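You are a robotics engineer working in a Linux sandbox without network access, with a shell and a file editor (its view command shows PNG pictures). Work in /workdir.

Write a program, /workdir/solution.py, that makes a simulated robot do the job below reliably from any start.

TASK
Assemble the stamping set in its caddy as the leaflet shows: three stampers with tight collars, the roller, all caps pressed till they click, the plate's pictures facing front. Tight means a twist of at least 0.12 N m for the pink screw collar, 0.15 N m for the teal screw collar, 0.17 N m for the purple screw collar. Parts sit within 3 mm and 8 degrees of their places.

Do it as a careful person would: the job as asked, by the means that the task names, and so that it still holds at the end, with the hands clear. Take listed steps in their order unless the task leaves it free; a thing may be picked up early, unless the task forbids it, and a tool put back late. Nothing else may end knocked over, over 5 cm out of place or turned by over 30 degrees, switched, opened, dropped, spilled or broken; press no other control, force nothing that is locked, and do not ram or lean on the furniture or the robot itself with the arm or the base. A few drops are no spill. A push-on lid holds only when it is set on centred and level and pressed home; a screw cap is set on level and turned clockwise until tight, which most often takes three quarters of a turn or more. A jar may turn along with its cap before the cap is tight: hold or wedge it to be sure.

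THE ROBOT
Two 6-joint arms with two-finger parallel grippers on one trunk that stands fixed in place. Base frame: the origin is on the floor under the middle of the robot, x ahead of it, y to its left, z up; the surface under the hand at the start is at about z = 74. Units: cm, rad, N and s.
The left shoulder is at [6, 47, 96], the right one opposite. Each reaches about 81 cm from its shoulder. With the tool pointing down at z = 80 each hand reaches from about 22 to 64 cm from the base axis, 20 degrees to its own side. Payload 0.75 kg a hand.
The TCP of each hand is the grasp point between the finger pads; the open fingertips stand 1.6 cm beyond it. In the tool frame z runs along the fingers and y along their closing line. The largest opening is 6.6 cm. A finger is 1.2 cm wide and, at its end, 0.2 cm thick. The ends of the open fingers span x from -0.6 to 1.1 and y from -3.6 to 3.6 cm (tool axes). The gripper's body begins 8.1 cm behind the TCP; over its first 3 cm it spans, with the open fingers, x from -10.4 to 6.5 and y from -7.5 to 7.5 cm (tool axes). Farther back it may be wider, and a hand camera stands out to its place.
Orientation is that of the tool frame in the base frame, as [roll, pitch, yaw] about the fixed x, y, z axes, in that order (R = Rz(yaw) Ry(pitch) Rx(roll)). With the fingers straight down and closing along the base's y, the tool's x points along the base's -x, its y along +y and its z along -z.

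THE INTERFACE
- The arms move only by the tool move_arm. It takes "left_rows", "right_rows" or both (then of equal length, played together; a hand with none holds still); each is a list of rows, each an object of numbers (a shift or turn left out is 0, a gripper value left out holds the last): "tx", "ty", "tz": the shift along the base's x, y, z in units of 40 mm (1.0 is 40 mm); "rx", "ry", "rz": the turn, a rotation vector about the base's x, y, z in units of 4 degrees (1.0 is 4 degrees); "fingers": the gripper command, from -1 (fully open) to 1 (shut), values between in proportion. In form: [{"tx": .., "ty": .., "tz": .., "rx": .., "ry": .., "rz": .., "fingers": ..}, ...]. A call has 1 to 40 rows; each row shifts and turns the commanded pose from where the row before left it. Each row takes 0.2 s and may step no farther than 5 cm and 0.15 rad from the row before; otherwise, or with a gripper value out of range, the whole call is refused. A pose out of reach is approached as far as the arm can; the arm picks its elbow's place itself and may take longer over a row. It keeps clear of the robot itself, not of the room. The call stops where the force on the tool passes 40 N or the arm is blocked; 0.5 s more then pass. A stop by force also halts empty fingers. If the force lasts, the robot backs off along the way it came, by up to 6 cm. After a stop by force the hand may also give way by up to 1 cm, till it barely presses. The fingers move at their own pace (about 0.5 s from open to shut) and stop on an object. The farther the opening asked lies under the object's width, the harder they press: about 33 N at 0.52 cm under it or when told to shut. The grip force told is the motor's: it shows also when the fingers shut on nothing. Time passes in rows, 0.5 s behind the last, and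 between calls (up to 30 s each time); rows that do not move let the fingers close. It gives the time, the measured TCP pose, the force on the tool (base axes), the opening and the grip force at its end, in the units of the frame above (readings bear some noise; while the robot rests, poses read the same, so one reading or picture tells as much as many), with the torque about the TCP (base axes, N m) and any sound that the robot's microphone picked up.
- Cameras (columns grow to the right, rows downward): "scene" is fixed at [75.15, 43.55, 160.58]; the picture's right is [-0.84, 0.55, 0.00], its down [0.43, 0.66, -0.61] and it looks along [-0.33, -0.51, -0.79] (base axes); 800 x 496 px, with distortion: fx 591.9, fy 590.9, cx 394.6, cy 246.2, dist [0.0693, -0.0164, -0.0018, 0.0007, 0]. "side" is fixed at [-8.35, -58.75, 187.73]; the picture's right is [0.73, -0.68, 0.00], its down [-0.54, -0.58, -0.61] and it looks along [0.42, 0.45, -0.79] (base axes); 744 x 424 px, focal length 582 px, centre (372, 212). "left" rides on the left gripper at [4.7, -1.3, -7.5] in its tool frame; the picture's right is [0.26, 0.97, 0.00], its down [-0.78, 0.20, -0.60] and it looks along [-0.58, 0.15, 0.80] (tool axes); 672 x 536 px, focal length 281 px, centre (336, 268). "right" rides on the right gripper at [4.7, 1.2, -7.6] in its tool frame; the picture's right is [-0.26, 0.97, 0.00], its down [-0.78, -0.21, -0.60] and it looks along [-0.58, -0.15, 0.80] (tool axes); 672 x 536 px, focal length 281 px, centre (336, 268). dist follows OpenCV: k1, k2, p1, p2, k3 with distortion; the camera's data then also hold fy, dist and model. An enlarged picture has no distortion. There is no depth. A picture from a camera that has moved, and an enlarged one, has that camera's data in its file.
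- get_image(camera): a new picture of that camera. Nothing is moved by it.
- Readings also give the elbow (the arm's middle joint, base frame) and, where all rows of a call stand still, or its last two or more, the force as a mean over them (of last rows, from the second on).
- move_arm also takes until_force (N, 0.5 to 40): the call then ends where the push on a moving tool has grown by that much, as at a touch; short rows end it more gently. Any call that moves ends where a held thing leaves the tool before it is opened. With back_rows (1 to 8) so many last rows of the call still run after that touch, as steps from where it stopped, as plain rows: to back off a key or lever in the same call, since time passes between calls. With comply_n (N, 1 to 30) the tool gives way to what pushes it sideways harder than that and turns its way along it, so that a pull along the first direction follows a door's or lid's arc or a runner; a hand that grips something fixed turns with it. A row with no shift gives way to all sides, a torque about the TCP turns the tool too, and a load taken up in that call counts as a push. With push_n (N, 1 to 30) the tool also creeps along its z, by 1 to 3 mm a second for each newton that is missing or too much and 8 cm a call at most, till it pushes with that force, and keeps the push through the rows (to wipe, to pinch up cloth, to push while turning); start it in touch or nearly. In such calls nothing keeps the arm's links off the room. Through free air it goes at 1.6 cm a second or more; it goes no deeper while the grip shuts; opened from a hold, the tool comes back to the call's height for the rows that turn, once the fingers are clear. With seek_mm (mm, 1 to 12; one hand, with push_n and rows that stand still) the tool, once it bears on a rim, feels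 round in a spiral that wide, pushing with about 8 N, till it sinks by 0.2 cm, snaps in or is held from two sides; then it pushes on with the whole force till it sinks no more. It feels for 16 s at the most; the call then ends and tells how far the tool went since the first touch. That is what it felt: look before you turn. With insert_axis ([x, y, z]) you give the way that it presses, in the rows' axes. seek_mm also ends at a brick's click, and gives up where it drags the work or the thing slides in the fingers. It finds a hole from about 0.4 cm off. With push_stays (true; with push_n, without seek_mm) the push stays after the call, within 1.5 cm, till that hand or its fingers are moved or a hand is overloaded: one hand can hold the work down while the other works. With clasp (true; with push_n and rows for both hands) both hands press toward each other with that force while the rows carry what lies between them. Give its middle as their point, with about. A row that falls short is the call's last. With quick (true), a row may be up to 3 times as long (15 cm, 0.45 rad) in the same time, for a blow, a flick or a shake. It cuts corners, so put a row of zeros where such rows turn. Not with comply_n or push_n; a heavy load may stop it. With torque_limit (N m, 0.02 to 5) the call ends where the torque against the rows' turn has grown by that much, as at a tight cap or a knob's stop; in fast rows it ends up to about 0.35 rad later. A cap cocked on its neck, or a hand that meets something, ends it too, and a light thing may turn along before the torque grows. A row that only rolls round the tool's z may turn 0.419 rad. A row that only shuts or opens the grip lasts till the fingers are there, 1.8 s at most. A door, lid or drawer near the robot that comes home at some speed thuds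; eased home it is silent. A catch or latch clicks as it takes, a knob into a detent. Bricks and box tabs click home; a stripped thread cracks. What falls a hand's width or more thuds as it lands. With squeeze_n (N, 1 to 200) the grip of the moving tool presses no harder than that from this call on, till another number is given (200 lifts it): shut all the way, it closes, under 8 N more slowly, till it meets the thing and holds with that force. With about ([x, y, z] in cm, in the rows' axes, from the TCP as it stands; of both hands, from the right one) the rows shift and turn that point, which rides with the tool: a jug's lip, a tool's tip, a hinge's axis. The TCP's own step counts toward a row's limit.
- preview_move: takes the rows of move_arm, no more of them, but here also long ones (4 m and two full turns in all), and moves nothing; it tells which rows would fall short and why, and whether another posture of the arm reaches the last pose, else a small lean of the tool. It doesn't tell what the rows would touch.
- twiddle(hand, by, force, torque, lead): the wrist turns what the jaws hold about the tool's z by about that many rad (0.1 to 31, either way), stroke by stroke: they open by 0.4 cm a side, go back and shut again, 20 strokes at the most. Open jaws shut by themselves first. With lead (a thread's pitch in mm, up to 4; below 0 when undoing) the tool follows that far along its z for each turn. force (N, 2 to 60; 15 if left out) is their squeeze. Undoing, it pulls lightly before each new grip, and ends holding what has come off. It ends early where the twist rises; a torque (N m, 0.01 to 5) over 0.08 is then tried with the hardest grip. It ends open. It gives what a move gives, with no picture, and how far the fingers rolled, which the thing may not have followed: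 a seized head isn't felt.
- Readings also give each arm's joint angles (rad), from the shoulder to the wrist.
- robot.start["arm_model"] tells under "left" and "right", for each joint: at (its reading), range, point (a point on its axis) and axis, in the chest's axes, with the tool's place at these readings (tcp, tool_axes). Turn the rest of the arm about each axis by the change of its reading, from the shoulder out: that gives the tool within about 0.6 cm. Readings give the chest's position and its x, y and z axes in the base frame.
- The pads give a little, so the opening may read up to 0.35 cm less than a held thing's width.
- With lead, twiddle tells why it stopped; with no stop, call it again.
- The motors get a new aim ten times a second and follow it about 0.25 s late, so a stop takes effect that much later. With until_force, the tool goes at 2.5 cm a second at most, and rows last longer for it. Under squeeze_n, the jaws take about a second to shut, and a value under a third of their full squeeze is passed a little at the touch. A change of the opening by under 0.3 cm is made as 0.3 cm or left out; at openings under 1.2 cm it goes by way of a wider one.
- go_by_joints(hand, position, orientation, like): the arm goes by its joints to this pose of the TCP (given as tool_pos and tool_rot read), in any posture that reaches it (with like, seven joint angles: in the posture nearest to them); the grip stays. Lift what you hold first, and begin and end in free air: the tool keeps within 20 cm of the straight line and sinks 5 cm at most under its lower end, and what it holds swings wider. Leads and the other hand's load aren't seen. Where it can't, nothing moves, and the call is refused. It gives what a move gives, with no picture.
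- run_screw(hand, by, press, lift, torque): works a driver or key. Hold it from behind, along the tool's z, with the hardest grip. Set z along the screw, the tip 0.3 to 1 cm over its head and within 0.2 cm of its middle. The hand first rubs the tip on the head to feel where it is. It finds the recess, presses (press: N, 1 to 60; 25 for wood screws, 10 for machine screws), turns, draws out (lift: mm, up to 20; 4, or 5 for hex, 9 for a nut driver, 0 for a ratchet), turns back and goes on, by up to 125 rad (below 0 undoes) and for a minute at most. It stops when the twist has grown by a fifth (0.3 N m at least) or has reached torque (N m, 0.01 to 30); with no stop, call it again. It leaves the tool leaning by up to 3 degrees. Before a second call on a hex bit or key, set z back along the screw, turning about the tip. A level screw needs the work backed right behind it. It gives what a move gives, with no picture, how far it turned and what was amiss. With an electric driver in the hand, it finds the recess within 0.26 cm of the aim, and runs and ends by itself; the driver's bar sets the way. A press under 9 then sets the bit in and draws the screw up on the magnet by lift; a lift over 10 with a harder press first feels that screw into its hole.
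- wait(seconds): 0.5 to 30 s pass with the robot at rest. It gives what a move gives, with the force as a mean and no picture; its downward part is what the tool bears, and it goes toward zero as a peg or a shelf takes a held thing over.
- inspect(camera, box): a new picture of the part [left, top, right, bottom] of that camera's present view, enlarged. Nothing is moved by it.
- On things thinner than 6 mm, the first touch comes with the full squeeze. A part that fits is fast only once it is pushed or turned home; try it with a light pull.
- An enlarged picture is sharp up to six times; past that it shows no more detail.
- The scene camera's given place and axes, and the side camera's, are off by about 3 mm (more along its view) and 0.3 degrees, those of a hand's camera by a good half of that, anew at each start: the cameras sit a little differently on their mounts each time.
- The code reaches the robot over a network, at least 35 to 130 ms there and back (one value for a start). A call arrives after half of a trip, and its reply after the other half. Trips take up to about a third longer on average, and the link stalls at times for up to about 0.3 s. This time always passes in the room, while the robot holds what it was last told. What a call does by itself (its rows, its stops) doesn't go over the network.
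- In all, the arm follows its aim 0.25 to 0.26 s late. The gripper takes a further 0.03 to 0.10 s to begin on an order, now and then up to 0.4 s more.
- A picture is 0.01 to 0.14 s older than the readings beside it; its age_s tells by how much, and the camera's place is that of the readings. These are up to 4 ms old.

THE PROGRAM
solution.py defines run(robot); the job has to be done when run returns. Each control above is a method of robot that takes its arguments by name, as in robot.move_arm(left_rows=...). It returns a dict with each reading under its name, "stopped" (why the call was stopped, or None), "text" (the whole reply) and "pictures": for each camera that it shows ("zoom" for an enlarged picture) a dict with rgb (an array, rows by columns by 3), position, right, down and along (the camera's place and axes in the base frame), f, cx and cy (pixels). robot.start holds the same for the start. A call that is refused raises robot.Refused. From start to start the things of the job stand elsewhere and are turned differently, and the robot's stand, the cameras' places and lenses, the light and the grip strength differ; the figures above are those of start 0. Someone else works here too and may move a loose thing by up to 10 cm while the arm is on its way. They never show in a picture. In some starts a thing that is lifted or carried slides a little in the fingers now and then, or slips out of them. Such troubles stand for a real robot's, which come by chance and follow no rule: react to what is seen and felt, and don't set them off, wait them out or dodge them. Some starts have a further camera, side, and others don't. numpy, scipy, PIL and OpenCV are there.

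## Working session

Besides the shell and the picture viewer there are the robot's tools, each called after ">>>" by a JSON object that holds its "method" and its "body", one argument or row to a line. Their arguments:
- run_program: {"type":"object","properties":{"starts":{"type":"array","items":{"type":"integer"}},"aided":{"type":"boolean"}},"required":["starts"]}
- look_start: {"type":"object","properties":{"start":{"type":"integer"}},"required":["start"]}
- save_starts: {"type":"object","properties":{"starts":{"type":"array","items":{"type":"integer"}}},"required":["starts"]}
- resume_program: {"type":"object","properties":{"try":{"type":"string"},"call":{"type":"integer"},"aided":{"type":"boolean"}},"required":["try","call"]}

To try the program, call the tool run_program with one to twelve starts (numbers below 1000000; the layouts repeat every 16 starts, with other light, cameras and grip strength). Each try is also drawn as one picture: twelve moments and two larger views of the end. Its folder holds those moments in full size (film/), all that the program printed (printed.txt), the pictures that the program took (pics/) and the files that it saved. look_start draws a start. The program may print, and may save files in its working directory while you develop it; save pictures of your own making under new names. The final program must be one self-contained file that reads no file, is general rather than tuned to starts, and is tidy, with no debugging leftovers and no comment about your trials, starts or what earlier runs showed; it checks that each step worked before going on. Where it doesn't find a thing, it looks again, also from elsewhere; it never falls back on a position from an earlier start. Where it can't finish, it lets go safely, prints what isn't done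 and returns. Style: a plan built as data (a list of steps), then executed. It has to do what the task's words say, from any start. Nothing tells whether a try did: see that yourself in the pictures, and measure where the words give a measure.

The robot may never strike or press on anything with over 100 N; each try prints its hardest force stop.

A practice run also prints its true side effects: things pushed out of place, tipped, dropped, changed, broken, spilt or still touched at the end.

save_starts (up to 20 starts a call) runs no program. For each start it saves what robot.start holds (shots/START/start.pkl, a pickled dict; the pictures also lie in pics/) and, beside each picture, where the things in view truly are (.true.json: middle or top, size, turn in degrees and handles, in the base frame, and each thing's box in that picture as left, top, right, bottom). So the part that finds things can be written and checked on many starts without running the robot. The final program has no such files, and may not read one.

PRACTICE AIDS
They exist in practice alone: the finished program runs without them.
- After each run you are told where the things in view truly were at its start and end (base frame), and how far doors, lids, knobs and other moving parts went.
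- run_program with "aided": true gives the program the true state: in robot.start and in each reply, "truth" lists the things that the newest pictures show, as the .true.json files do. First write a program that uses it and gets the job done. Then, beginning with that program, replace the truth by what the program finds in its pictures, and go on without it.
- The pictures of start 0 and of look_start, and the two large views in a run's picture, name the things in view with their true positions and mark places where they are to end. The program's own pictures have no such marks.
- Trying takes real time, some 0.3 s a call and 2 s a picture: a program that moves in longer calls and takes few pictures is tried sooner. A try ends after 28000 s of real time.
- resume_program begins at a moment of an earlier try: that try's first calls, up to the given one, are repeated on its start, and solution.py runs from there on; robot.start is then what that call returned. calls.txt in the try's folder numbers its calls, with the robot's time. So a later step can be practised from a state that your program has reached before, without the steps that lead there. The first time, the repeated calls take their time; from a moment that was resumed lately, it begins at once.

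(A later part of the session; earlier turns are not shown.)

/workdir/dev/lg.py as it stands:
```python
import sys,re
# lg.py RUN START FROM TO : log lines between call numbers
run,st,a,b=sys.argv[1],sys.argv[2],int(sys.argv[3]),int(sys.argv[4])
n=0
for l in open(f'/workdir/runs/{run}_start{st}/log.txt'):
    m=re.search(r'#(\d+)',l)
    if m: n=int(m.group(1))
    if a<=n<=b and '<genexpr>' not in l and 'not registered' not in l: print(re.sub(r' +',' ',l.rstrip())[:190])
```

```bash
cd /workdir/dev && python lg.py 055 2007 70 430 | cut -c1-220 | head -260
```

```text
 #71 held s0.71 sup0.73 w4.01 foot [3.88 0.02 3.71] err [ 0.12 -0.21 0.11] tilt 1/0 dyaw 0
 #73 held s0.73 sup0.85 w4.01 foot [3.86 0.03 3.73] err [ 0.15 -0.29 0.12] tilt 1/1 dyaw 0
 place seat left tilt 51 az -60 camz -0.8 q [-1.01 1.19 0.68 -0.02 0.4 0.23]
 #78 held s0.81 sup0.74 w4.01 foot [4.22 0.01 3.93] slide 0.4 err [-0.03 -0.07 0.15] tilt 1/0 dyaw -0
 #87 held s0.75 sup0.68 w4.01 foot [4.22 0.01 3.92] slide 0.4 err [ 0.03 -0.02 0.13] tilt 0/1 dyaw 0
 #96 held s0.80 sup0.71 w4.01 foot [4.21 0.01 3.92] slide 0.4 err [-0.04 -0.05 0.15] tilt 1/1 dyaw 0
 #105 held s0.77 sup0.74 w4.01 foot [4.3 0.02 4.28] slide 0.7 err [ 0.04 -0.1 0.14] tilt 1/1 dyaw -0
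 land 4 [-0.19 0.28 -0.54] trim [ -0. -20. 30. 4. -19. -2.]
 #114 held s0.83 sup0.80 w4.01 foot [4.28 0.01 4.31] slide 0.7 err [ 0.13 -0.14 0.1 ] tilt 1/1 dyaw -1
 land 4 [-0.17 0.36 -0.59] trim [ -0. -20. 30. 4. -16. -4.]
 #123 held s0.84 sup0.82 w4.01 foot [4.28 0.01 4.34] slide 0.7 err [ 0.14 -0.1 0.07] tilt 1/1 dyaw -1
 place rest [44.07 19.7 74.88] up [ 0. -0.01 1. ] v100.0 left tilt 48 az -108 camz -0.7 q [-0.35 0.7 1.65 -0.9 1.08 2.27]
 #129 held s0.83 sup0.83 w4.01 foot [ 4.41 -0. 4.18] slide 0.7 err [ 0.09 -0.03 0.14] tilt 2/1 dyaw 0
 land 1 [ 0.2 -0.15 0.04] trim [-0. -6. 9. 1. -5. -1.]
 #132 held s0.81 sup0.86 w4.01 foot [ 4.42 -0.01 4.15] slide 0.7 err [ 0.1 -0.01 0.2 ] tilt 1/1 dyaw -0
 #132 insert from [ 0.21 -0.12 0.53] [-0. 0. -0.4] true [ 0.11 -0.11 0.32]
 #133 INS purple barrel rest 0.17 F [-1. -0. 2.] | 27 d44,-26
 TROUBLE #133 the purple barrel has slid in the fingers
 #154 survey 1s caddy [ 48.09 -11.34 77.2 ] leaflet [65.21 -5.96]
STEP 1 put teal barrel #154 t229
 grasp right tilt 21 az 19 camz -0.4 q [ 0.58 0.86 1.16 -0.15 0.74 0.35] h4.4 rise 2.4 1 0.1s
 #160 locate s0.89 [ 57.85 -14.74 77.39] err [ 0.25 0.2 -0.01] tilt 1/0 dyaw -1
 grasp right tilt 22 az 19 camz -0.4 q [ 0.59 0.84 1.19 -0.17 0.71 0.37] h4.4 rise 2.3 1 0.1s
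 #166 look right fix [-0.79 -0.28 1.5 ] [ 1.24 -1.7 0.21]
 #166 locate s0.89 [ 57.79 -14.75 77.64] err [0.2 0.18 0.24] tilt 3/0 dyaw -0
 TROUBLE #173 the fingers are 2.8 cm apart and do not hold the part
 #194 survey 1s caddy [ 48.09 -11.34 77.2 ] leaflet [65.21 -5.96]
STEP 2 put pink barrel #194 t274
 grasp left tilt 22 az 1 camz -0.4 q [-0.83 0.9 1.07 0.45 0.94 -0.92] h4.4 rise 2.3 1 0.2s
 #200 locate s0.94 [51.43 9.56 77.48] err [0.24 0.09 0.08] tilt 1/0 dyaw -1
 grasp left tilt 22 az -2 camz -0.4 q [-0.82 0.88 1.1 0.43 0.91 -0.87] h4.4 rise 2.3 1 0.3s
 #206 locate s0.94 [51.39 9.55 77.57] err [0.2 0.08 0.17] tilt 1/0 dyaw -1
 #210 down [ 0.07 0.18 -0.18] [-0.81 0.89 1.09 0.43 0.93 -0.87] F [-6.9 8. 2.9]
 #212 held s0.81 sup0.76 w2.48 foot [ 2.07 -0.18 4.83] err [0.29 0.09 0.15] tilt 1/3 dyaw -0
 #214 held s0.80 sup0.77 w2.48 foot [ 2.07 -0.19 4.85] err [ 0.21 -0. 0.03] tilt 2/3 dyaw -1
 place seat left tilt 22 az -70 camz -0.4 q [-0.87 0.99 0.86 -0.07 0.96 0.62]
 #219 held s0.80 sup0.79 w2.48 foot [ 2.06 -0.17 4.89] err [ 0.01 -0.08 0.05] tilt 1/1 dyaw -0
 #228 held s0.81 sup0.78 w2.48 foot [ 2.06 -0.17 4.88] err [ 0.07 -0.05 0.01] tilt 0/1 dyaw -1
 #237 held s0.82 sup0.79 w2.48 foot [ 2.06 -0.17 4.88] err [ 0.09 -0.08 0.06] tilt 0/0 dyaw -0
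 #237 insert from [-0.05 -0.01 2.06] [-0.3 0. 0. ] true [-0.14 0.09 2. ]
 #240 INS pink barrel seat 0.05 F [ 0. -1. 5.] | 12 d1,0 | -0 d0,3 | 15 d4,-1
 #245 measure_seated pink barrel s0.92 sup0.96 moved [ 0.02 -0.03 0.04] err [ 0.1 -0.06 0.04] tilt 1/0 dyaw -0
 => truth [46.6, -1.7, 78.2] tilt 0 yaw -150.0 off seat [-0.04 -0.01 -0. ]
STEP 0 put purple barrel #245 t351
 grasp left tilt 52 az -108 camz -0.8 q [-0.33 0.75 1.62 -0.97 1.13 2.34] h4.4 rise 2.3 1 0.3s
 #251 locate s0.92 [44.69 19.25 77.65] err [ 0.1 -0.02 0.25] tilt 1/0 dyaw -0
 grasp left tilt 52 az -109 camz -0.8 q [-0.33 0.76 1.6 -0.95 1.14 2.31] h4.4 rise 2.3 1 0.3s
 #257 locate s0.92 [44.7 19.22 77.58] err [ 0.11 -0.04 0.18] tilt 1/0 dyaw -1
 #263 held s0.80 sup0.85 w4.01 foot [3.91 0.01 3.64] err [0.17 0.07 0.19] tilt 1/0 dyaw 0
 #265 held s0.82 sup0.88 w4.01 foot [3.91 0.02 3.65] err [0.19 0.03 0.14] tilt 1/0 dyaw -0
 place rest [44.7 19.25 74.98] up [-0. -0.01 1. ] v100.0 left tilt 51 az 41 camz -0.8 q [-1. 0.8 1.5 1.07 1.23 -2.16]
 #270 held s0.78 sup0.66 w4.01 foot [3.85 0.03 3.72] err [0.18 0.32 0.1 ] tilt 1/2 dyaw 0
 #273 held s0.81 sup0.70 w4.01 foot [3.87 0.02 3.68] err [0.08 0.35 0.09] tilt 1/1 dyaw 0
 #273 insert from [-0. 0. 0.51] [ 0.2 -0.5 -0.1] true [-0.11 -0.36 0.42]
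 #274 INS purple barrel rest -0.05 F [-5. 7. 4.] | 5 d6,-4
 grasp left tilt 53 az 42 camz -0.8 q [-1.01 0.82 1.49 1.09 1.25 -2.17] h4.4 rise 2.3 1 0.3s
 #283 locate s0.92 [44.88 19.27 77.4 ] err [0.19 0.41 0. ] tilt 1/0 dyaw -1
 grasp left tilt 53 az 40 camz -0.8 q [-1.01 0.81 1.51 1.11 1.22 -2.18] h4.4 rise 2.3 1 0.2s
 #289 locate s0.92 [44.98 19.36 77.4 ] err [ 0.29 0.5 -0. ] tilt 1/0 dyaw -3
 land 2 [-0.09 0.15 0.07] trim [-0. 1. -9. 2. 4. 3.]
 #297 held s0.83 sup0.76 w4.01 foot [4.03 0.03 3.44] err [0.09 0.42 0.03] tilt 2/0 dyaw -1
 #299 held s0.81 sup0.73 w4.01 foot [4.03 0.04 3.43] err [0.19 0.34 0.08] tilt 2/0 dyaw -2
 place rest [45.02 19.39 74.8 ] up [-0.01 -0.01 1. ] v100.0 left tilt 53 az 61 camz -0.8 q [-0.97 0.97 1.17 0.91 1.53 -2.19]
 #302 held s0.77 sup0.62 w4.01 foot [4.02 0.04 3.43] err [0.13 0.29 0.08] tilt 1/1 dyaw -2
 #305 held s0.77 sup0.62 w4.01 foot [4.03 0.03 3.42] err [0.07 0.28 0.11] tilt 1/1 dyaw -1
 #305 insert from [-0. 0.09 0.51] [ 0.1 -0.4 0.6] true [-0.09 -0.2 0.4 ]
 #306 INS purple barrel rest 0.10 F [-4. 5. 6.] | 20 d-1,21
 grasp left tilt 54 az 60 camz -0.8 q [-0.98 0.96 1.19 0.93 1.53 -2.21] h4.4 rise 2.4 1 0.3s
 #315 locate s0.92 [45.08 19.63 77.45] err [0.19 0.46 0.05] tilt 1/0 dyaw -4
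 grasp left tilt 53 az 57 camz -0.8 q [-0.98 0.94 1.24 0.95 1.47 -2.19] h4.4 rise 2.3 1 0.3s
 #321 locate s0.92 [45.05 19.64 77.47] err [0.16 0.47 0.07] tilt 0/0 dyaw -3
 #329 held s0.80 sup0.69 w4.03 foot [4.06 0.02 3.35] err [0.15 0.36 0.09] tilt 2/0 dyaw -2
 #331 held s0.76 sup0.62 w4.03 foot [4.05 0.03 3.36] err [0.15 0.35 0.09] tilt 2/0 dyaw -1
 place rest [45.06 19.66 74.87] up [-0. -0.01 1. ] v100.0 left tilt 51 az -118 camz -0.8 q [-0.34 0.83 1.45 -0.83 1.27 2.31]
 #336 held s0.79 sup0.81 w4.03 foot [4.07 0.01 3.33] err [0.12 0.05 0.27] tilt 1/1 dyaw -1
 #339 held s0.75 sup0.79 w4.03 foot [4.06 0.01 3.32] err [0.15 0.16 0.27] tilt 0/2 dyaw -1
 #339 insert from [-0.03 -0.02 0.5 ] [-0.1 0.3 -0.1] true [-0.16 -0.17 0.23]
 #340 INS purple barrel rest 0.21 F [-8. 3. 7.] | 31 d8,-5
 grasp left tilt 52 az -114 camz -0.8 q [-0.32 0.81 1.5 -0.88 1.23 2.32] h4.4 rise 2.3 1 0.3s
 #349 locate s0.92 [45.12 19.49 77.59] err [ 0.12 -0.07 0.19] tilt 1/0 dyaw -1
 grasp left tilt 51 az -114 camz -0.8 q [-0.33 0.8 1.5 -0.88 1.22 2.3 ] h4.4 rise 2.3 1 0.2s
 #353 locate s0.92 [45.12 19.54 77.61] err [ 0.13 -0.03 0.21] tilt 1/0 dyaw -1
 #361 held s0.76 sup0.83 w4.01 foot [ 3.9 -0.01 3.66] err [0.1 0.07 0.21] tilt 0/0 dyaw -1
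 #363 held s0.85 sup0.93 w4.01 foot [3.89 0.01 3.68] err [0.1 0.1 0.23] tilt 1/1 dyaw -0
 place rest [45.13 19.59 75.01] up [-0. -0.02 1. ] v100.0 left tilt 49 az -106 camz -0.8 q [-0.34 0.74 1.62 -0.94 1.08 2.28]
 #366 held s0.84 sup0.90 w4.01 foot [3.88 0.01 3.68] err [0.18 0.06 0.22] tilt 1/2 dyaw 0
 land 1 [0.17 0.13 0.16] trim [-0. 0. -3. 0. 2. -1.]
 #369 held s0.81 sup0.91 w4.01 foot [3.89 0. 3.67] err [0.09 0.11 0.21] tilt 1/2 dyaw -0
 #369 insert from [0.17 0.14 0.6 ] [-0.1 -0.3 0.1] true [0.07 0.03 0.39]
 #370 INS purple barrel rest 0.04 F [-7. 4. 5.] | 14 d18,12
 grasp left tilt 51 az -106 camz -0.8 q [-0.32 0.75 1.61 -0.97 1.1 2.31] h4.4 rise 2.3 1 0.3s
 #379 locate s0.92 [45.34 19.7 77.67] err [0.15 0.04 0.27] tilt 0/0 dyaw -1
 grasp left tilt 52 az -107 camz -0.8 q [-0.31 0.76 1.6 -0.97 1.13 2.31] h4.4 rise 2.3 1 0.3s
 land 2 [-0.25 0.05 0.06] trim [ -0. 4. -11. 1. -1. -1.]
 #385 locate s0.92 [45.31 19.67 77.6 ] err [0.12 0.01 0.2 ] tilt 1/0 dyaw -1
 #391 down [-0.16 0.17 -0.41] [-0.32 0.76 1.61 -0.96 1.1 2.31] F [-2.2 0.6 2.8]
 #393 held s0.72 sup0.75 w4.01 foot [3.46 0.02 3.36] err [0.13 0.16 0.22] tilt 1/0 dyaw -0
 #395 held s0.81 sup0.88 w4.01 foot [3.45 0.03 3.39] err [0.1 0.04 0.16] tilt 1/0 dyaw -0
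 place rest [45.31 19.74 75. ] up [-0. -0.02 1. ] v100.0 left tilt 48 az -92 camz -0.7 q [-0.35 0.66 1.79 -1.12 0.87 2.27]
 #398 held s0.83 sup0.89 w4.01 foot [3.45 0.03 3.4 ] err [0.14 0.08 0.17] tilt 2/3 dyaw -1
 #401 held s0.83 sup0.91 w4.01 foot [3.46 0.02 3.39] err [0.21 0.14 0.15] tilt 2/3 dyaw 0
 #401 insert from [0.09 0.05 0.55] [ 0.4 0.2 -0. ] true [-0.12 -0.11 0.4 ]
 #402 INS purple barrel rest 0.08 F [-3. 2. 4.] | 18 d21,0
 grasp left tilt 51 az -92 camz -0.8 q [-0.33 0.67 1.79 -1.17 0.9 2.33] h4.4 rise 2.3 1 0.3s
 TROUBLE #411 the purple barrel is not where it was
 #430 survey 1s caddy [ 48.09 -11.34 77.2 ] leaflet [65.21 -5.96]
 purple barrel [45.73 24.15 75.98] s0.77 az 90 err [ 0.14 -0.21 -0.02] tilt 88/87
STEP 1 put teal barrel #430 t568
 grasp right tilt 26 az 3 camz -0.4 q [ 0.64 0.82 1.22 -0.39 0.7 0.82] h4.4 rise 2.4 1 0.2s
```

```bash
cd /workdir && cat src/55_planner.py
```

```text
# ---------------------------------------------------------------- choosing grasps

SPINS, LEANS = rad(np.arange(0, 360, 15)), rad(np.arange(-150, 151, 7.5))
MOST_TILT, MOST_SKEW, FINGER_ROOM, REGRASP_COST = rad(62), rad(12), 1.7, 7.0
FAR_AWAY, DRAG_HEIGHT = 70.0, 0.3
# A shoulder that is turned farther than this, or an elbow that is bent less, moves the hand in jerks.
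SUPPLE_SHOULDER, SUPPLE_ELBOW = 1.1, 0.85
JOINT_COMFORT = np.array([0.2, 0.2, 0.3, 0.8, 0.3, 0.4])


def opening_for(grip):
    return min(grip.width + FINGER_ROOM + 8 * abs(grip.skew), FULL_OPENING)


def lookout(tool, rise):
    """A pose this much higher than the tool's, from which its camera still sees what lay between the fingers."""
    return shift(rise * (1 + 0.5 * tool[..., 2, 2:3]) * Z) @ tool @ shift(-0.5 * rise * Z)


def squeeze_cost(room, least, ample, weight):
    return np.where(room < least, np.inf, weight * ramp(room, ample, least) ** 2)


def station_cost(scene, hand, tools, opening, rise, stack, carried=None, strained=False):
    """How bad it is to bring the tool straight down, from this high, to each of these poses.

    The parts of the stack are the ones worked on; the fingers may come close to them.
    Strained, the arm goes right up to its joints' limits and the camera's housing may graze the caddy.
    """
    tilts = np.arccos(np.clip(-tools[:, 2, 2], -1, 1))
    costs = np.where(tilts > MOST_TILT, np.inf, 0.6 * (tilts / MOST_TILT) ** 2 + 4 * np.abs(tools[:, 2, 1]))
    outline, worst = gripper_points(opening), np.zeros(len(tools))
    give = 0.7 * strained * (outline[:, 0] > 6)
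    for station in (tools, shift(0.4 * rise * Z) @ tools, shift(rise * Z) @ tools, lookout(tools, rise + 2)):
        alive = np.flatnonzero(np.isfinite(costs + worst))
        q = hand.model.solve(station[alive])
        cost = squeeze_cost((np.minimum(q - JOINT_LOW, JOINT_HIGH - q) + 0.032 * strained) / JOINT_COMFORT, 0, 1, 2.5).sum(1)
        reached = np.isfinite(cost)
        points = apply(station[alive[reached]], outline)
        cost[reached] += squeeze_cost((scene.over_ground(points, stack) + give).min(1), 0.1, 0.45 + 0.7 * strained, 3)
        cost[reached] += squeeze_cost(scene.to_obstacles(points, [carried, *stack], 1.6).min(1), 0.25, 1.6, 5)
        worst[alive] = np.maximum(worst[alive], cost)
    return costs + worst


def grasps_on(shape):
    """Tool poses in a part's frame, by grip, spin and lean, and what speaks against each.

    The plate is held flat between the pads, with its larger part on the camera's side.
    """
    poses, costs = [], []
    for grip in shape.grips:
        tools = shift(grip.height * Z + grip.aside * Y) @ tool_frame(SPINS[:, None], LEANS) @ shift(-PAD - grip.short * Z)
        fingers = finger_points(grip.width + 0.2, np.arange(1.5, -5.6, -0.25), 9)
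        fits = shape_distance(shape, np.eye(4), apply(tools, fingers)).min(-1) > 0
        if shape.kind == 'plate':
            fits &= (np.abs(tools[..., 0, 1]) > 0.99) & (tools[..., 1, 0] * grip.aside < 0)
        poses.append(tools)
        costs.append(np.where(fits, grip.cost, np.inf))
    return np.array(poses), np.array(costs)


@dataclass(eq=False)
class Place:
    """Where a part may be put: its pose, how deep it sinks in there, on what, and the cost still to come."""
    pose: np.ndarray
    entry: float = 0.0
    stack: tuple = ()
    value: float = 0.0
    is_seat: bool = False


@dataclass
class Grasp:
    hand: Hand
    tool: np.ndarray
    grip: Grip
    rise: float
    strained: bool = False


class Route:
    """Chooses the hand and the grasp that take a part to its seat, by way of rests on the board if need be."""

    def __init__(self, scene, hands, part, seats):
        self.scene, self.hands, self.part, self.places = scene, hands, part, list(seats)
        self.grasps, self.dislikes = grasps_on(part.shape)
        self.onward = np.min([self.fold(self.table(seat)) + seat.value for seat in seats], 0)

    def rise(self, place, grip):
        """How far the hand has to come up to clear the part, or for the part to come clear."""
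        top = apply(place.pose, self.part.shape.points)[:, 2].max()
        return max(top - apply(place.pose, grip.height * Z[None])[0, 2] + 1.6, place.entry + 0.6)

    def cost(self, hand, place, tools, grip):
        """How bad these poses are. At a seat the camera should see well; of the plate, only the blue back shows well."""
        there = Part(self.part.name, self.part.shape, place.pose)

        def station(poses):
            return station_cost(self.scene, hand, poses, opening_for(grip), self.rise(place, grip),
                                (there, *place.stack), self.part)

        costs = station(tools)
        if place.is_seat and self.part.shape.kind == 'plate':
            costs += 5 * ((inv(place.pose) @ tools @ hand.model.mount)[:, 0, 3] < 0)
            costs += 5 * ramp(hand.model.solve(tools)[:, 2], SUPPLE_ELBOW, SUPPLE_ELBOW - 0.25)
        elif place.is_seat:
            sight = unit(tools[:, :3, :3] @ (hand.model.mount[:3, 3] - PAD))
            costs += np.minimum(((np.arcsin(sight[:, 2]) - rad(38)) / rad(25)) ** 2, 2.5)
            costs += ramp(tools[:, 2, 0], 0, 0.5) + 1.5 * ramp(tools[:, 2, 2], -0.75, -0.45)
            if self.part.shape.kind in ('collar', 'cap'):
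                costs += 12 * ramp(hand.model.solve(tools)[:, 2], SUPPLE_ELBOW, SUPPLE_ELBOW - 0.25)
            if self.part.shape.kind == 'collar':
                for angle, most in ((-45, 3), (-80, 1)):
                    costs += np.minimum(station(place.pose @ turn(Z, rad(angle)) @ inv(place.pose) @ tools), most)
        return costs

    def table(self, place):
        """The cost of every hand and grasp for the part in this place."""
        costs = np.full((len(self.hands), *self.dislikes.shape), np.inf)
        for (h, hand), (g, grip) in itertools.product(enumerate(self.hands), enumerate(self.part.shape.grips)):
            usable = np.isfinite(self.dislikes[g])
            costs[h, g][usable] = self.cost(hand, place, place.pose @ self.grasps[g][usable], grip)
        return costs

    def fold(self, costs):
        """The costs if the part may be put down with any spin that leaves it the same."""
        period = max(1, round(self.part.shape.symmetry / SPINS[1]))
        return np.tile(costs.reshape(*costs.shape[:2], -1, period, len(LEANS)).min(2), (len(SPINS) // period, 1))

    def free_spots(self):
        """A few spots on the board with the most room round them."""
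        grid = np.array(list(itertools.product(np.arange(-17, 7, 1.5), np.arange(-28, 29, 2.0), [BOARD_TOP])))
        spots = apply(self.scene.board, grid)
        room = np.min([self.scene.to_obstacles(spots + Z, [self.part], 7.0), -self.scene.inset(CADDY_BOX, spots),
                       self.scene.inset(BOARD_BOX, spots) + 1], 0)
        chosen = []
        for index in np.argsort(-room):
            if room[index] > self.part.shape.radius + 1 and all(norm(spots[index] - spot) > 9 for spot in chosen):
                chosen.append(spots[index])
        return chosen[:5]

    def add_rests(self, tilts):
        """Brings rests on the board into play, each valued by the cheapest way on from there."""
        shape, rests = self.part.shape, []
        for spot, tilt in itertools.product(self.free_spots(), tilts):
            for yaw in rad(np.arange(0, 360, 30)) if tilt else [0.0]:
                pose = shape.resting(spot, rad(tilt), yaw)
                points = apply(pose, shape.points)
                if min(self.scene.to_obstacles(points, [self.part]).min(), -self.scene.inset(CADDY_BOX, points).max(),
                       self.scene.inset(BOARD_BOX, points).min() + 0.5) > 0.8:
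                    rests.append(Place(pose))
        tables = [self.table(rest) for rest in rests]
        for _ in range(3):
            for rest, table in zip(rests, tables):
                rest.value = (table + self.dislikes + self.onward).min() + REGRASP_COST * (1 if rest.pose[2, 2] > 0.9 else 1.3)
                self.onward = np.minimum(self.onward, self.fold(table) + rest.value)
        self.places += [rest for rest in rests if np.isfinite(rest.value)]

    def choose_grasp(self):
        """The best grasp for the part as it lies, unlike those tried there; a hand that is at work likes to stay as it is."""
        place, shape = self.origin(), self.part.shape
        taking = self.table(place) + self.dislikes
        for tool in self.part.tried_grasps:
            apart = twist_to(tool @ shift(PAD), place.pose @ self.grasps @ shift(PAD))
            taking += 2.5 * ramp(norm(apart[..., :3], axis=-1), 1.2, 0.6) * ramp(norm(apart[..., 3:], axis=-1), 0.5, 0.15)
        for h, hand in enumerate(self.hands):
            if not hand.parked and norm(hand.pose[:3, 3] - self.part.middle) < 15:
                turned = norm(twist_to(hand.pose, place.pose @ self.grasps)[..., 3:], axis=-1)
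                taking[h] += np.minimum(2 * turned, 1.0) - 1.0
        if (taking + self.onward).min() > REGRASP_COST + 3 and all(place.is_seat for place in self.places):
            self.add_rests([tilt for tilt in shape.rests[:2] if tilt == 0 or place.pose[2, 2] < 0.7])
        totals = taking + self.onward
        if not np.isfinite(totals.min()):
            return self.strained_grasp(place)
        h, g, s, k = np.unravel_index(totals.argmin(), totals.shape)
        return Grasp(self.hands[h], place.pose @ self.grasps[g, s, k], shape.grips[g], self.rise(place, shape.grips[g]))

    def strained_grasp(self, place):
        """A grasp at the very limit of reach. It may come askew to the part, good enough to fetch it nearer."""
        shape = self.part.shape
        frames = tool_frame(*np.meshgrid(rad(np.arange(0, 360, 5)), rad(np.arange(-60, 61, 2)), rad(np.arange(-40, 41, 8))))
        skews = np.arcsin(np.clip(frames[..., :3, 1] @ place.pose[:3, 2], -1, 1))
        frames, skews = frames[np.abs(skews) < rad(45)], skews[np.abs(skews) < rad(45)]
        stack = (Part(self.part.name, shape, place.pose), *place.stack)
        for short in (0.2, 0.5, 0.8, 1.1):
            options = []
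            for hand, grip in itertools.product(self.hands, shape.grips if shape.kind != 'plate' else []):
                heights, rise = grip.height + (shape.height / 2 - grip.height) * np.abs(skews) / rad(100), self.rise(place, grip)
                tools = shift(apply(place.pose, heights[:, None] * Z) + 0.3 * Z) @ frames @ shift(-PAD - short * Z)
                costs = station_cost(self.scene, hand, tools, FULL_OPENING, rise, stack, self.part, True) + (skews / MOST_SKEW) ** 2
                best = costs.argmin()
                options.append((costs[best], Grasp(hand, tools[best], replace(grip, height=heights[best], skew=skews[best]), rise, True)))
            cost, grasp = min(options, key=lambda option: option[0], default=(np.inf, None))
            if np.isfinite(cost):
                return grasp
        raise Trouble(f'no grasp takes the {self.part.name} to its place')

    def choose_drag(self, grasp):
        """The level move that brings a far part nearest to the hand's shoulder by a free way, and its pose then; or None."""
        part, hand, pad = self.part, grasp.hand, apply(grasp.tool, PAD[None])[0]
        if not grasp.strained or norm(pad - hand.model.shoulder) < FAR_AWAY:
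            return None
        squared = shift(pad) @ turn(unit(np.cross(grasp.tool[:3, 1], part.pose[:3, 2])), grasp.grip.skew) @ shift(-pad) @ part.pose
        twists = np.array(list(itertools.product(range(-8, 9), range(-8, 9), [0], [0], [0], (0, -0.2, 0.2, -0.4, 0.4))))
        gains = norm(pad - hand.model.shoulder) - norm(pad + twists[:, :3] - hand.model.shoulder, axis=1)
        merits = gains - 0.1 * norm(twists[:, :3], axis=1) ** 1.5 - np.abs(twists[:, 5])
        for twist in twists[np.argsort(-merits)[:np.sum(merits > 0.3)]]:
            moves = nudge(shift(pad), np.linspace(0, 1, 9)[:, None] * twist) @ shift(DRAG_HEIGHT * Z - pad)
            points = apply(moves @ squared, part.shape.points)
            room = np.minimum(self.scene.over_ground(points), self.scene.to_obstacles(points, [part])).min(1)
            if room.min() > min(room[0], DRAG_HEIGHT) - 0.1 and np.isfinite(
                    station_cost(self.scene, hand, moves[2:] @ grasp.tool, FULL_OPENING, 0.5, (), part, True)).all():
                return moves[-1], shift(-DRAG_HEIGHT * Z) @ moves[-1] @ squared
        return None

    def origin(self):
        """The part's present place; it may stand in a holder or sit askew in its seat."""
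        seat = self.places[0]
        if self.part.shape.sits_in(seat.pose, self.part.pose):
            return Place(self.part.pose, seat.entry, seat.stack, value=100.0)
        return Place(self.part.pose, 2.0 if self.scene.to_holders(self.part.pose[:3, 3]) < 0.5 else 0.0, value=100.0)

    def choose_place(self, hand, grip, places):
        """The best of these places for the part as it is held, and the pose that it is to have there."""
        shape, best = self.part.shape, (np.inf, None, None)
        for place in sorted(places, key=lambda place: place.value):
            if place.value < best[0]:
                keyed = shape.symmetry and (place.entry or shape.kind == 'plate')
                spins = turn(Z, np.arange(0, 2 * np.pi - 0.01, shape.symmetry if keyed else rad(7.5)))
                costs = self.cost(hand, place, place.pose @ spins @ inv(hand.hold), grip) + place.value
                if costs.min() < best[0]:
                    best = (costs.min(), place, place.pose @ spins[costs.argmin()])
        return best[1:]


def work_poses(scene, hand, spot, point, opening, stack):
    """Tool poses, by tilt and azimuth, that put a point of the tool on a spot, and their costs."""
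    azimuths = heading(spot - hand.model.shoulder) + rad(np.arange(-90, 91, 7.5))
    tools = shift(spot) @ tool_frame(azimuths, rad(np.arange(10, 41, 6))[:, None]) @ shift(-point)
    costs = station_cost(scene, hand, tools.reshape(-1, 4, 4), opening, 2.5, stack)
    return tools, costs.reshape(tools.shape[:2])


def choose_stroke(scene, hands, spot, opening, stack):
    """The hand, its first pose and the angle for clockwise strokes about the vertical through a spot."""
    options = []
    for hand in hands:
        tools, costs = work_poses(scene, hand, spot, PAD, opening, stack)
        for steps in (4, 6, 8, 10, 12, 14):
            worst = np.lib.stride_tricks.sliding_window_view(costs, steps + 1, axis=1).max(-1)
            tilt, last = np.unravel_index(worst.argmin(), worst.shape)
            options.append((worst.min() + 30 / steps, hand, tools[tilt, last + steps], steps * rad(7.5)))
    cost, *choice = min(options, key=lambda option: option[0])
    if not np.isfinite(cost):
        raise Trouble('no hand has room to turn the collar')
    return choice


def choose_press(scene, hands, spot, stack, point=FINGERTIP, facing=0.0):
    """The hand and its pose for pressing a spot with the shut fingers; facing weighs the wish to come from the front."""
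    options = []
    for hand in hands:
        tools, costs = work_poses(scene, hand, spot + 0.6 * Z, point, 0.0, stack)
        costs += facing * heading(tools[..., :3, 2]) ** 2
        options.append((costs.min(), hand, shift(-0.6 * Z) @ tools[np.unravel_index(costs.argmin(), costs.shape)]))
    cost, *choice = min(options, key=lambda option: option[0])
    if not np.isfinite(cost):
        raise Trouble('no hand has room to press')
    return choice
```

```bash
cd /workdir && sed -n 1,330p src/70_work.py
```

```text
# ---------------------------------------------------------------- the plan

@dataclass(frozen=True)
class Step:
    """What to do with a part of a unit; within a stage, the units may go in any order.

    The part's foot is to be at the seat, in the caddy's frame; it first meets its base (or the caddy)
    higher by entry. Twist is the least that counts as tight, in N m.
    """
    stage: int
    unit: str
    action: str
    part: str
    base: str = None
    seat: tuple = (0, 0, 0)
    entry: float = 0.0
    twist: float = 0.0

    def __str__(self):
        return f"{self.action.replace('_', ' ')} the {self.part}"


STAMPERS = {'purple': 0.17, 'teal': 0.15, 'pink': 0.12}
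THREAD_PITCH, THREAD_LENGTH = 0.2, 0.55
PLAN = [
    *(Step(1, colour, 'put', f'{colour} barrel', None, (*SOCKETS[colour], -1.6), 1.6) for colour in STAMPERS),
    *(Step(2, colour, 'put', f'{colour} jelly', f'{colour} barrel', (*SOCKETS[colour], 2.8), 0.8) for colour in STAMPERS),
    *(step for colour, twist in STAMPERS.items() for step in (
        Step(3, colour, 'put', f'{colour} collar', f'{colour} barrel', (*SOCKETS[colour], 2.8 + THREAD_LENGTH), 0.85),
        Step(3, colour, 'tighten', f'{colour} collar', f'{colour} barrel', (*SOCKETS[colour], 2.8), twist=twist))),
    *(step for colour in STAMPERS for step in (
        Step(4, colour, 'put', f'{colour} cap', f'{colour} collar', (*SOCKETS[colour], 4.08), 0.9),
        Step(4, colour, 'press', f'{colour} cap', f'{colour} collar', (*SOCKETS[colour], 3.91)))),
    Step(5, 'roller', 'put', 'handle', None, (*SOCKETS['yellow'], -2.0), 2.0),
    Step(6, 'roller', 'put', 'roll', 'handle', (*SOCKETS['yellow'], 3.9), 5.7),
    Step(6, 'roller', 'put', 'end cap', 'handle', (*SOCKETS['yellow'], 9.0), 0.6),
    Step(6, 'roller', 'press', 'end cap', 'handle', (*SOCKETS['yellow'], 8.9)),
    Step(7, 'plate', 'put', 'plate', None, (*SLOT_MIDDLE, -SLOT_DEPTH), SLOT_DEPTH),
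    Step(7, 'plate', 'push_home', 'plate', None, (*SLOT_MIDDLE, -SLOT_DEPTH)),
]
MOST_TRIES, MOST_SLIDE = 9, 0.7
SQUEEZES = {'jelly': 15, 'cap': 20, 'roll': 20}
PRESSING_FORCES = (8, 14, 19, 24, 28, 32)
# The height over its seat from which a part that is let go settles by itself.
SETTLES_FROM = {'barrel': 1.25, 'jelly': 0.5, 'collar': 0.65, 'cap': 0.32, 'roll': 1.0, 'plate': 0.6}
# The plate is drawn this far toward the hand's shoulder as it enters its slot.
PLATE_SWEEP = 0.45
# It is guided home between fingers this far apart, once it is this deep in the slot.
GUIDING_GAP, GUIDED_FROM = 0.6, 0.65
# Where to aim, try by try: beyond the seat as the hand's camera sees it, to its left, and a barrel's spin.
CORRECTIONS = ((0, 0, 0), (-0.1, 0, 0), (0.14, 0, 0), (0, 0.14, 0.1), (0, -0.14, -0.1), (-0.22, 0, 0), (0.28, 0, 0),
               (0, 0, 0.5))


# ---------------------------------------------------------------- the work

class Assembler(Rig):
    """Carries out the steps."""

    def __init__(self, robot):
        super().__init__(robot)
        self.done, self.tries = set(), Counter()
        self.turned, self.fast, self.misfits = {}, set(), set()

    def stack(self, spot, but=None):
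        return tuple(part for part in self.scene.standing([but]) if part.placed and norm((part.middle - spot)[:2]) < 2)

    def seat_of(self, step):
        return self.scene.caddy @ shift(step.seat)

    def seats_for(self, step):
        """The ways to set a part in. Far away, the plate is set in a little, leaning toward the robot, and slides home."""
        seat = self.seat_of(step)
        seats = [Place(seat, step.entry, self.stack(seat[:3, 3]), is_seat=True)]
        if step.part == 'plate':
            seats += [Place(leaning_in_slot(seat, lean, depth), depth, value=3 * (SLOT_DEPTH - depth), is_seat=True)
                      for lean, depth in ((2.5, 1.5), (5, 1.3), (7, 1.1), (8.5, 0.95))]
        return seats

    def sits(self, step):
        """Whether a part, as last seen, is in its seat. One that was screwed or clicked on is not taken off again."""
        part, seat = self.scene.parts[step.part], self.seat_of(step)
        if part in self.fast or self.turned.get(part, 0) > np.pi:
            return part.shape.alike(seat, part.pose)
        off, tilt = part.middle - part.shape.middle_at(seat), angle_between(part.pose[:3, 2], Z)
        most_tilt = rad(4 if step.action == 'press' else 8)
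        return norm(off[:2]) < (0.6 if step.base else 0.45) and abs(off[2]) < 0.3 and tilt < most_tilt

    @staticmethod
    def grips(hand, grip):
        return -0.5 - abs(grip.skew) < hand.opening - grip.width < 0.35 + 4 * abs(grip.skew) and hand.opening > 0.04

    def check_grip(self, hand, grip):
        if not self.grips(hand, grip):
            raise Trouble(f'the fingers are {hand.opening:.1f} cm apart and do not hold the part')

    @staticmethod
    def check_hold(hand, place):
        if place.is_seat and (hand.slide > MOST_SLIDE or hand.hold_in_doubt):
            raise Trouble(f'the {hand.part.name} has slid in the fingers')

    def let_go(self, hand, grip, rise):
        hand.relax()
        hand.set_fingers(opening_for(grip))
        hand.part = None
        hand.rise(rise)

    def approach(self, route):
        """Brings a hand over a loose part and measures it from there; gives the grasp."""
        part = route.part
        for attempt in range(5):
            grasp = route.choose_grasp()
            hand, seen = grasp.hand, part.pose
            self.travel(hand, lookout(grasp.tool, grasp.rise + 2))
            hand.set_fingers(opening_for(grasp.grip))
            self.locate(hand, part)
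            if not part.shape.alike(seen, part.pose):
                continue
            better = route.choose_grasp()
            if better.hand is hand and norm(twist_to(hand.pose, better.tool)[3:]) < 0.5:
                grasp, seen = better, part.pose
            elif attempt < 2:
                continue
            hand.set_fingers(opening_for(grasp.grip))
            hand.land(shift(grasp.rise * Z) @ grasp.tool, tolerance=0.12, tries=2)
            self.locate(hand, part)
            if part.shape.alike(seen, part.pose):
                return replace(grasp, tool=part.shape.carry_along(grasp.tool, seen, part.pose))
            hand.rise(2.0)
        raise Trouble(f'the {part.name} looks different each time')

    def pick(self, part, grasp, origin):
        """Takes up a part and measures how it sits in the fingers. A jelly is not to be held by its flange."""
        hand, grip = grasp.hand, grasp.grip
        for higher in (0.0, 0.3, 0.6):
            if higher:
                hand.set_fingers(opening_for(grip))
            self.come_down(hand, shift(higher * part.pose[:3, 2]) @ grasp.tool, grasp.rise)
            hand.set_fingers(0.0, SQUEEZES.get(part.shape.kind, FULL_SQUEEZE))
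            if part.shape.kind != 'jelly' or not 0.02 < hand.opening - grip.width < 0.4:
                break
        self.check_grip(hand, grip)
        hold = inv(hand.pose) @ part.pose
        hand.part, hand.hold = part, shift(-(hold @ np.r_[0, grip.aside, grip.height, 1])[1] * Y) @ hold
        hand.bumped, part.tumbled = False, False
        self.fast.discard(part)
        self.misfits.discard(part)
        self.turned.pop(part, None)
        self.measure_held(hand, self.look(hand), grounded=True)
        hand.glide(shift((origin.entry + 2.0) * Z) @ hand.pose, 0.6)
        self.check_grip(hand, grip)
        self.measure_held(hand, self.look(hand))

    def drag(self, part, grasp, move, pose):
        """Draws a part that is barely within reach over the ground, so that it cannot drop from so poor a grasp."""
        hand = grasp.hand
        self.come_down(hand, grasp.tool, grasp.rise)
        hand.set_fingers(0.0, SQUEEZES.get(part.shape.kind, FULL_SQUEEZE))
        self.check_grip(hand, grasp.grip)
        goal, part.tumbled = move @ hand.pose, True
        hand.rise(DRAG_HEIGHT)
        hand.glide(goal, 0.5)
        hand.rise(-DRAG_HEIGHT)
        part.pose = pose
        self.let_go(hand, grasp.grip, grasp.rise)

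    @staticmethod
    def come_down(hand, tool, rise):
        """Brings the open fingers down round a part."""
        hand.land(shift(rise * Z) @ tool, tolerance=0.12, tries=2)
        hand.glide(shift(0.5 * Z) @ tool, 0.6)
        miss = apply(hand.pose, PAD[None])[0] - apply(tool, PAD[None])[0] - 0.5 * Z
        if miss[2] > 0.6:
            raise Trouble('the fingers have met something on the way down')
        hand.glide(shift(-miss) @ tool, 0.3)

    def stray(self, view, part, height):
        """How far a placed part's axis is off at this height; where the caddy shows, small readings are noise."""
        sighting = self.finder.fit_standing(view, part, part.pose)
        on_axis = np.r_[part.pose[:2, 3], height]
        off = (apply(sighting.pose @ inv(part.pose), on_axis[None])[0] - on_axis) * [1, 1, 0]
        return off * (sighting.support > 0.45) * (ramp(norm(off), 0.2, 0.45) if view.registered else 1.0)

    def line_up(self, hand, place, aim, base):
        """Holds the part just over its place, as the hand's camera sees both; gives the goal, or None if it is not reached."""
        for attempt in range(6):
            view = self.look(hand)
            self.measure_held(hand, view)
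            self.check_hold(hand, place)
            goal = shift(self.stray(view, base, aim[2, 3])) @ aim if base else aim
            over = shift((place.entry + 0.45) * Z) @ goal
            error = twist_to(over, hand.part.pose)
            loosely = 1 + 0.3 * attempt if place.entry else 5
            if attempt and norm(error[:2]) < 0.06 * loosely and abs(error[2]) < 0.2 * loosely and norm(error[3:]) < 0.03 * loosely:
                return goal
            if attempt < 5:
                hand.land(over @ inv(hand.hold), hand.hold[:3, 3], tolerance=0.05 if place.entry else 0.3)
        return goal if norm(error[:2]) < 0.4 or not place.entry else None

    @staticmethod
    def lower(hand, goal, height, twist=0.0, push=0.0):
        """Lowers the held part in one smooth move, turning it clockwise; gives the height over its goal that it comes to."""
        top = (hand.pose_at(hand.intent) @ hand.hold)[2, 3] - goal[2, 3]
        heights, angles = np.linspace((top, 0), (height, twist), 7)[1:].T
        hand.follow(hand.joints_for(shift(heights[:, None] * Z) @ goal @ turn(Z, -angles) @ inv(hand.hold)), 0.3, 0.04, push)
        return (hand.pose @ hand.hold)[2, 3] - goal[2, 3]

    @staticmethod
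    def yielded(hand, goal):
        """The goal, shifted to lie right under the held part."""
        return shift(((hand.pose @ hand.hold)[:3, 3] - goal[:3, 3]) * [1, 1, 0]) @ goal

    def room_to_turn(self, hand, pose):
        """How far the hand can turn the part that it holds clockwise from this pose."""
        angles, axis = rad(np.arange(5, 91, 5)), pose[:3, 3]
        tools = shift(axis) @ turn(Z, -angles) @ shift(-axis) @ pose @ inv(hand.hold)
        costs = station_cost(self.scene, hand, tools, hand.opening + FINGER_ROOM, 3.0, self.stack(axis), hand.part)
        costs[(hand.model.solve(tools)[:, 1] > SUPPLE_SHOULDER) & (angles > rad(20))] = np.inf
        return max(angles[np.isfinite(np.cumsum(costs))], default=0.0)

    def insert(self, hand, place, goal):
        """Lowers the held part a little way in and, while it follows, on to its goal; gives its height over that.

        A collar is turned meanwhile, which lets it slip over the jelly. Once a part is in, the hand yields to its guide.
        """
        twist = 0.4 * self.room_to_turn(hand, goal) if place.is_seat and hand.part.shape.kind == 'collar' else 0.0
        most_lag = 0.35
        for height in (*np.arange(place.entry - 0.55, 0.2, -0.8), -0.1):
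            reached = self.lower(hand, goal, height, twist)
            if twist and reached - height > most_lag and reached > SETTLES_FROM['collar']:
                hand.relax()
                return self.lower(hand, goal @ turn(Z, -twist), reached - 0.15, twist, push=8.0)
            if reached - height > most_lag:
                break
            goal = self.yielded(hand, goal) @ turn(Z, -twist)
            most_lag, twist = 0.5, 0.7 * twist
        return reached

    def sweep_in(self, hand, place, goal, sweep):
        """Lowers the plate into its slot, drawing it along by the sweep lest it jam; gives its height over its goal."""
        self.lower(hand, goal, place.entry - 0.45)
        reached = self.lower(hand, shift(sweep) @ goal, place.entry - 1.0)
        if reached < place.entry - 0.6:
            reached = self.lower(hand, self.yielded(hand, goal), -0.1)
        return reached

    def guide_home(self, hand, step):
        """Lets the plate slide down its slot between the barely opened fingers, which stand it upright."""
        hand.relax()
        hand.set_fingers(GUIDING_GAP)
        seat, start = self.seat_of(step), hand.pose
        across = apply(inv(seat) @ start, PAD[None])[0, 0]
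        for sway in (0.05, -0.15):
            hand.glide(shift((sway - across) * seat[:3, 0]) @ start, 0.2)

    def offer(self, route, step, grasp, places, correction):
        """Tries once to set the held part in the best of these places; gives that place, or None if the part is held up."""
        hand, part, (beyond, left, spin) = grasp.hand, route.part, correction
        place, goal = route.choose_place(hand, grasp.grip, places)
        if place is None:
            place, goal = places[-1], grasp.tool @ hand.hold
            lowest = apply(np.array([place.pose, goal]), part.shape.points)[..., 2].min(1)
            goal = shift((lowest[0] - lowest[1]) * Z) @ goal
        self.check_hold(hand, place)
        tool = goal @ inv(hand.hold)
        self.travel(hand, shift((place.entry + 2.0) * Z) @ tool)
        ahead = unit((tool[:3, :3] @ (PAD - hand.model.mount[:3, 3])) * [1, 1, 0])
        slotting = place.is_seat and part.shape.kind == 'plate'
        sweep = slotting * PLATE_SWEEP * place.pose[:3, 1] * np.sign(place.pose[:3, 1] @ (hand.model.shoulder - goal[:3, 3]))
        aim = nudge(goal, np.r_[beyond * ahead + left * np.cross(Z, ahead) - sweep / 2, spin * Z * (part.shape.kind == 'barrel')])
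        goal = self.line_up(hand, place, aim, self.scene.parts.get(step.base) if place.is_seat else None)
        if goal is None:
            return None
        self.caddy_touched |= place.is_seat
        height = self.sweep_in(hand, place, goal, sweep) if slotting else self.insert(hand, place, goal)
        if slotting and place.entry - height > GUIDED_FROM:
            self.guide_home(hand, step)
            return place
        if not slotting and (height < SETTLES_FROM.get(part.shape.kind, 0.3) or not place.entry):
            return place
        hand.bumped = True
        hand.relax()
        hand.glide(shift((place.entry + 1.5 - height) * Z) @ hand.pose, 0.6)
        return None

    def set_down(self, route, step, grasp, places):
        """Sets the held part down, aiming a little differently each time that it is held up; a second stop ends it."""
        hand, stopped_before = grasp.hand, False
        for correction in CORRECTIONS:
            self.check_grip(hand, grasp.grip)
            try:
                if place := self.offer(route, step, grasp, places, correction):
                    return place
            except Stopped:
                if stopped_before or not self.grips(hand, grasp.grip):
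                    raise
                stopped_before = hand.bumped = True
                hand.rise(2.0)
            self.measure_held(hand, self.look(hand))
        raise Trouble(f'the {route.part.name} does not go in')

    def deliver(self, route, step, grasp, origin):
        """Sets the held part in its seat, or down for another grasp; if that fails, back where it came from."""
        hand, part = grasp.hand, route.part
        places = [place for place in route.places if not place.is_seat or abs(grasp.grip.skew) < MOST_SKEW]
        try:
            place = self.set_down(route, step, grasp, places + [origin])
        except Trouble:
            if self.grips(hand, grasp.grip):
                hand.rise(2.0)
                self.set_down(route, step, grasp, [origin])
            raise
        part.pose, part.placed = hand.pose @ hand.hold, place.is_seat
        if place.is_seat and part.shape.kind == 'collar':
            self.start_thread(hand, part)
        self.let_go(hand, grasp.grip, route.rise(place, grasp.grip))

    def put(self, step):
        part = self.scene.parts[step.part]
        if part.placed:
            return
        if part.pose is None:
            raise Trouble(f'the {part.name} is not to be seen')
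        route = Route(self.scene, self.hands, part, self.seats_for(step))
        for _ in range(7):
            grasp = self.approach(route)
            if self.sits(step) and part not in self.misfits:
                return self.count_as_placed(step)
            if dragging := route.choose_drag(grasp):
                self.drag(part, grasp, *dragging)
```

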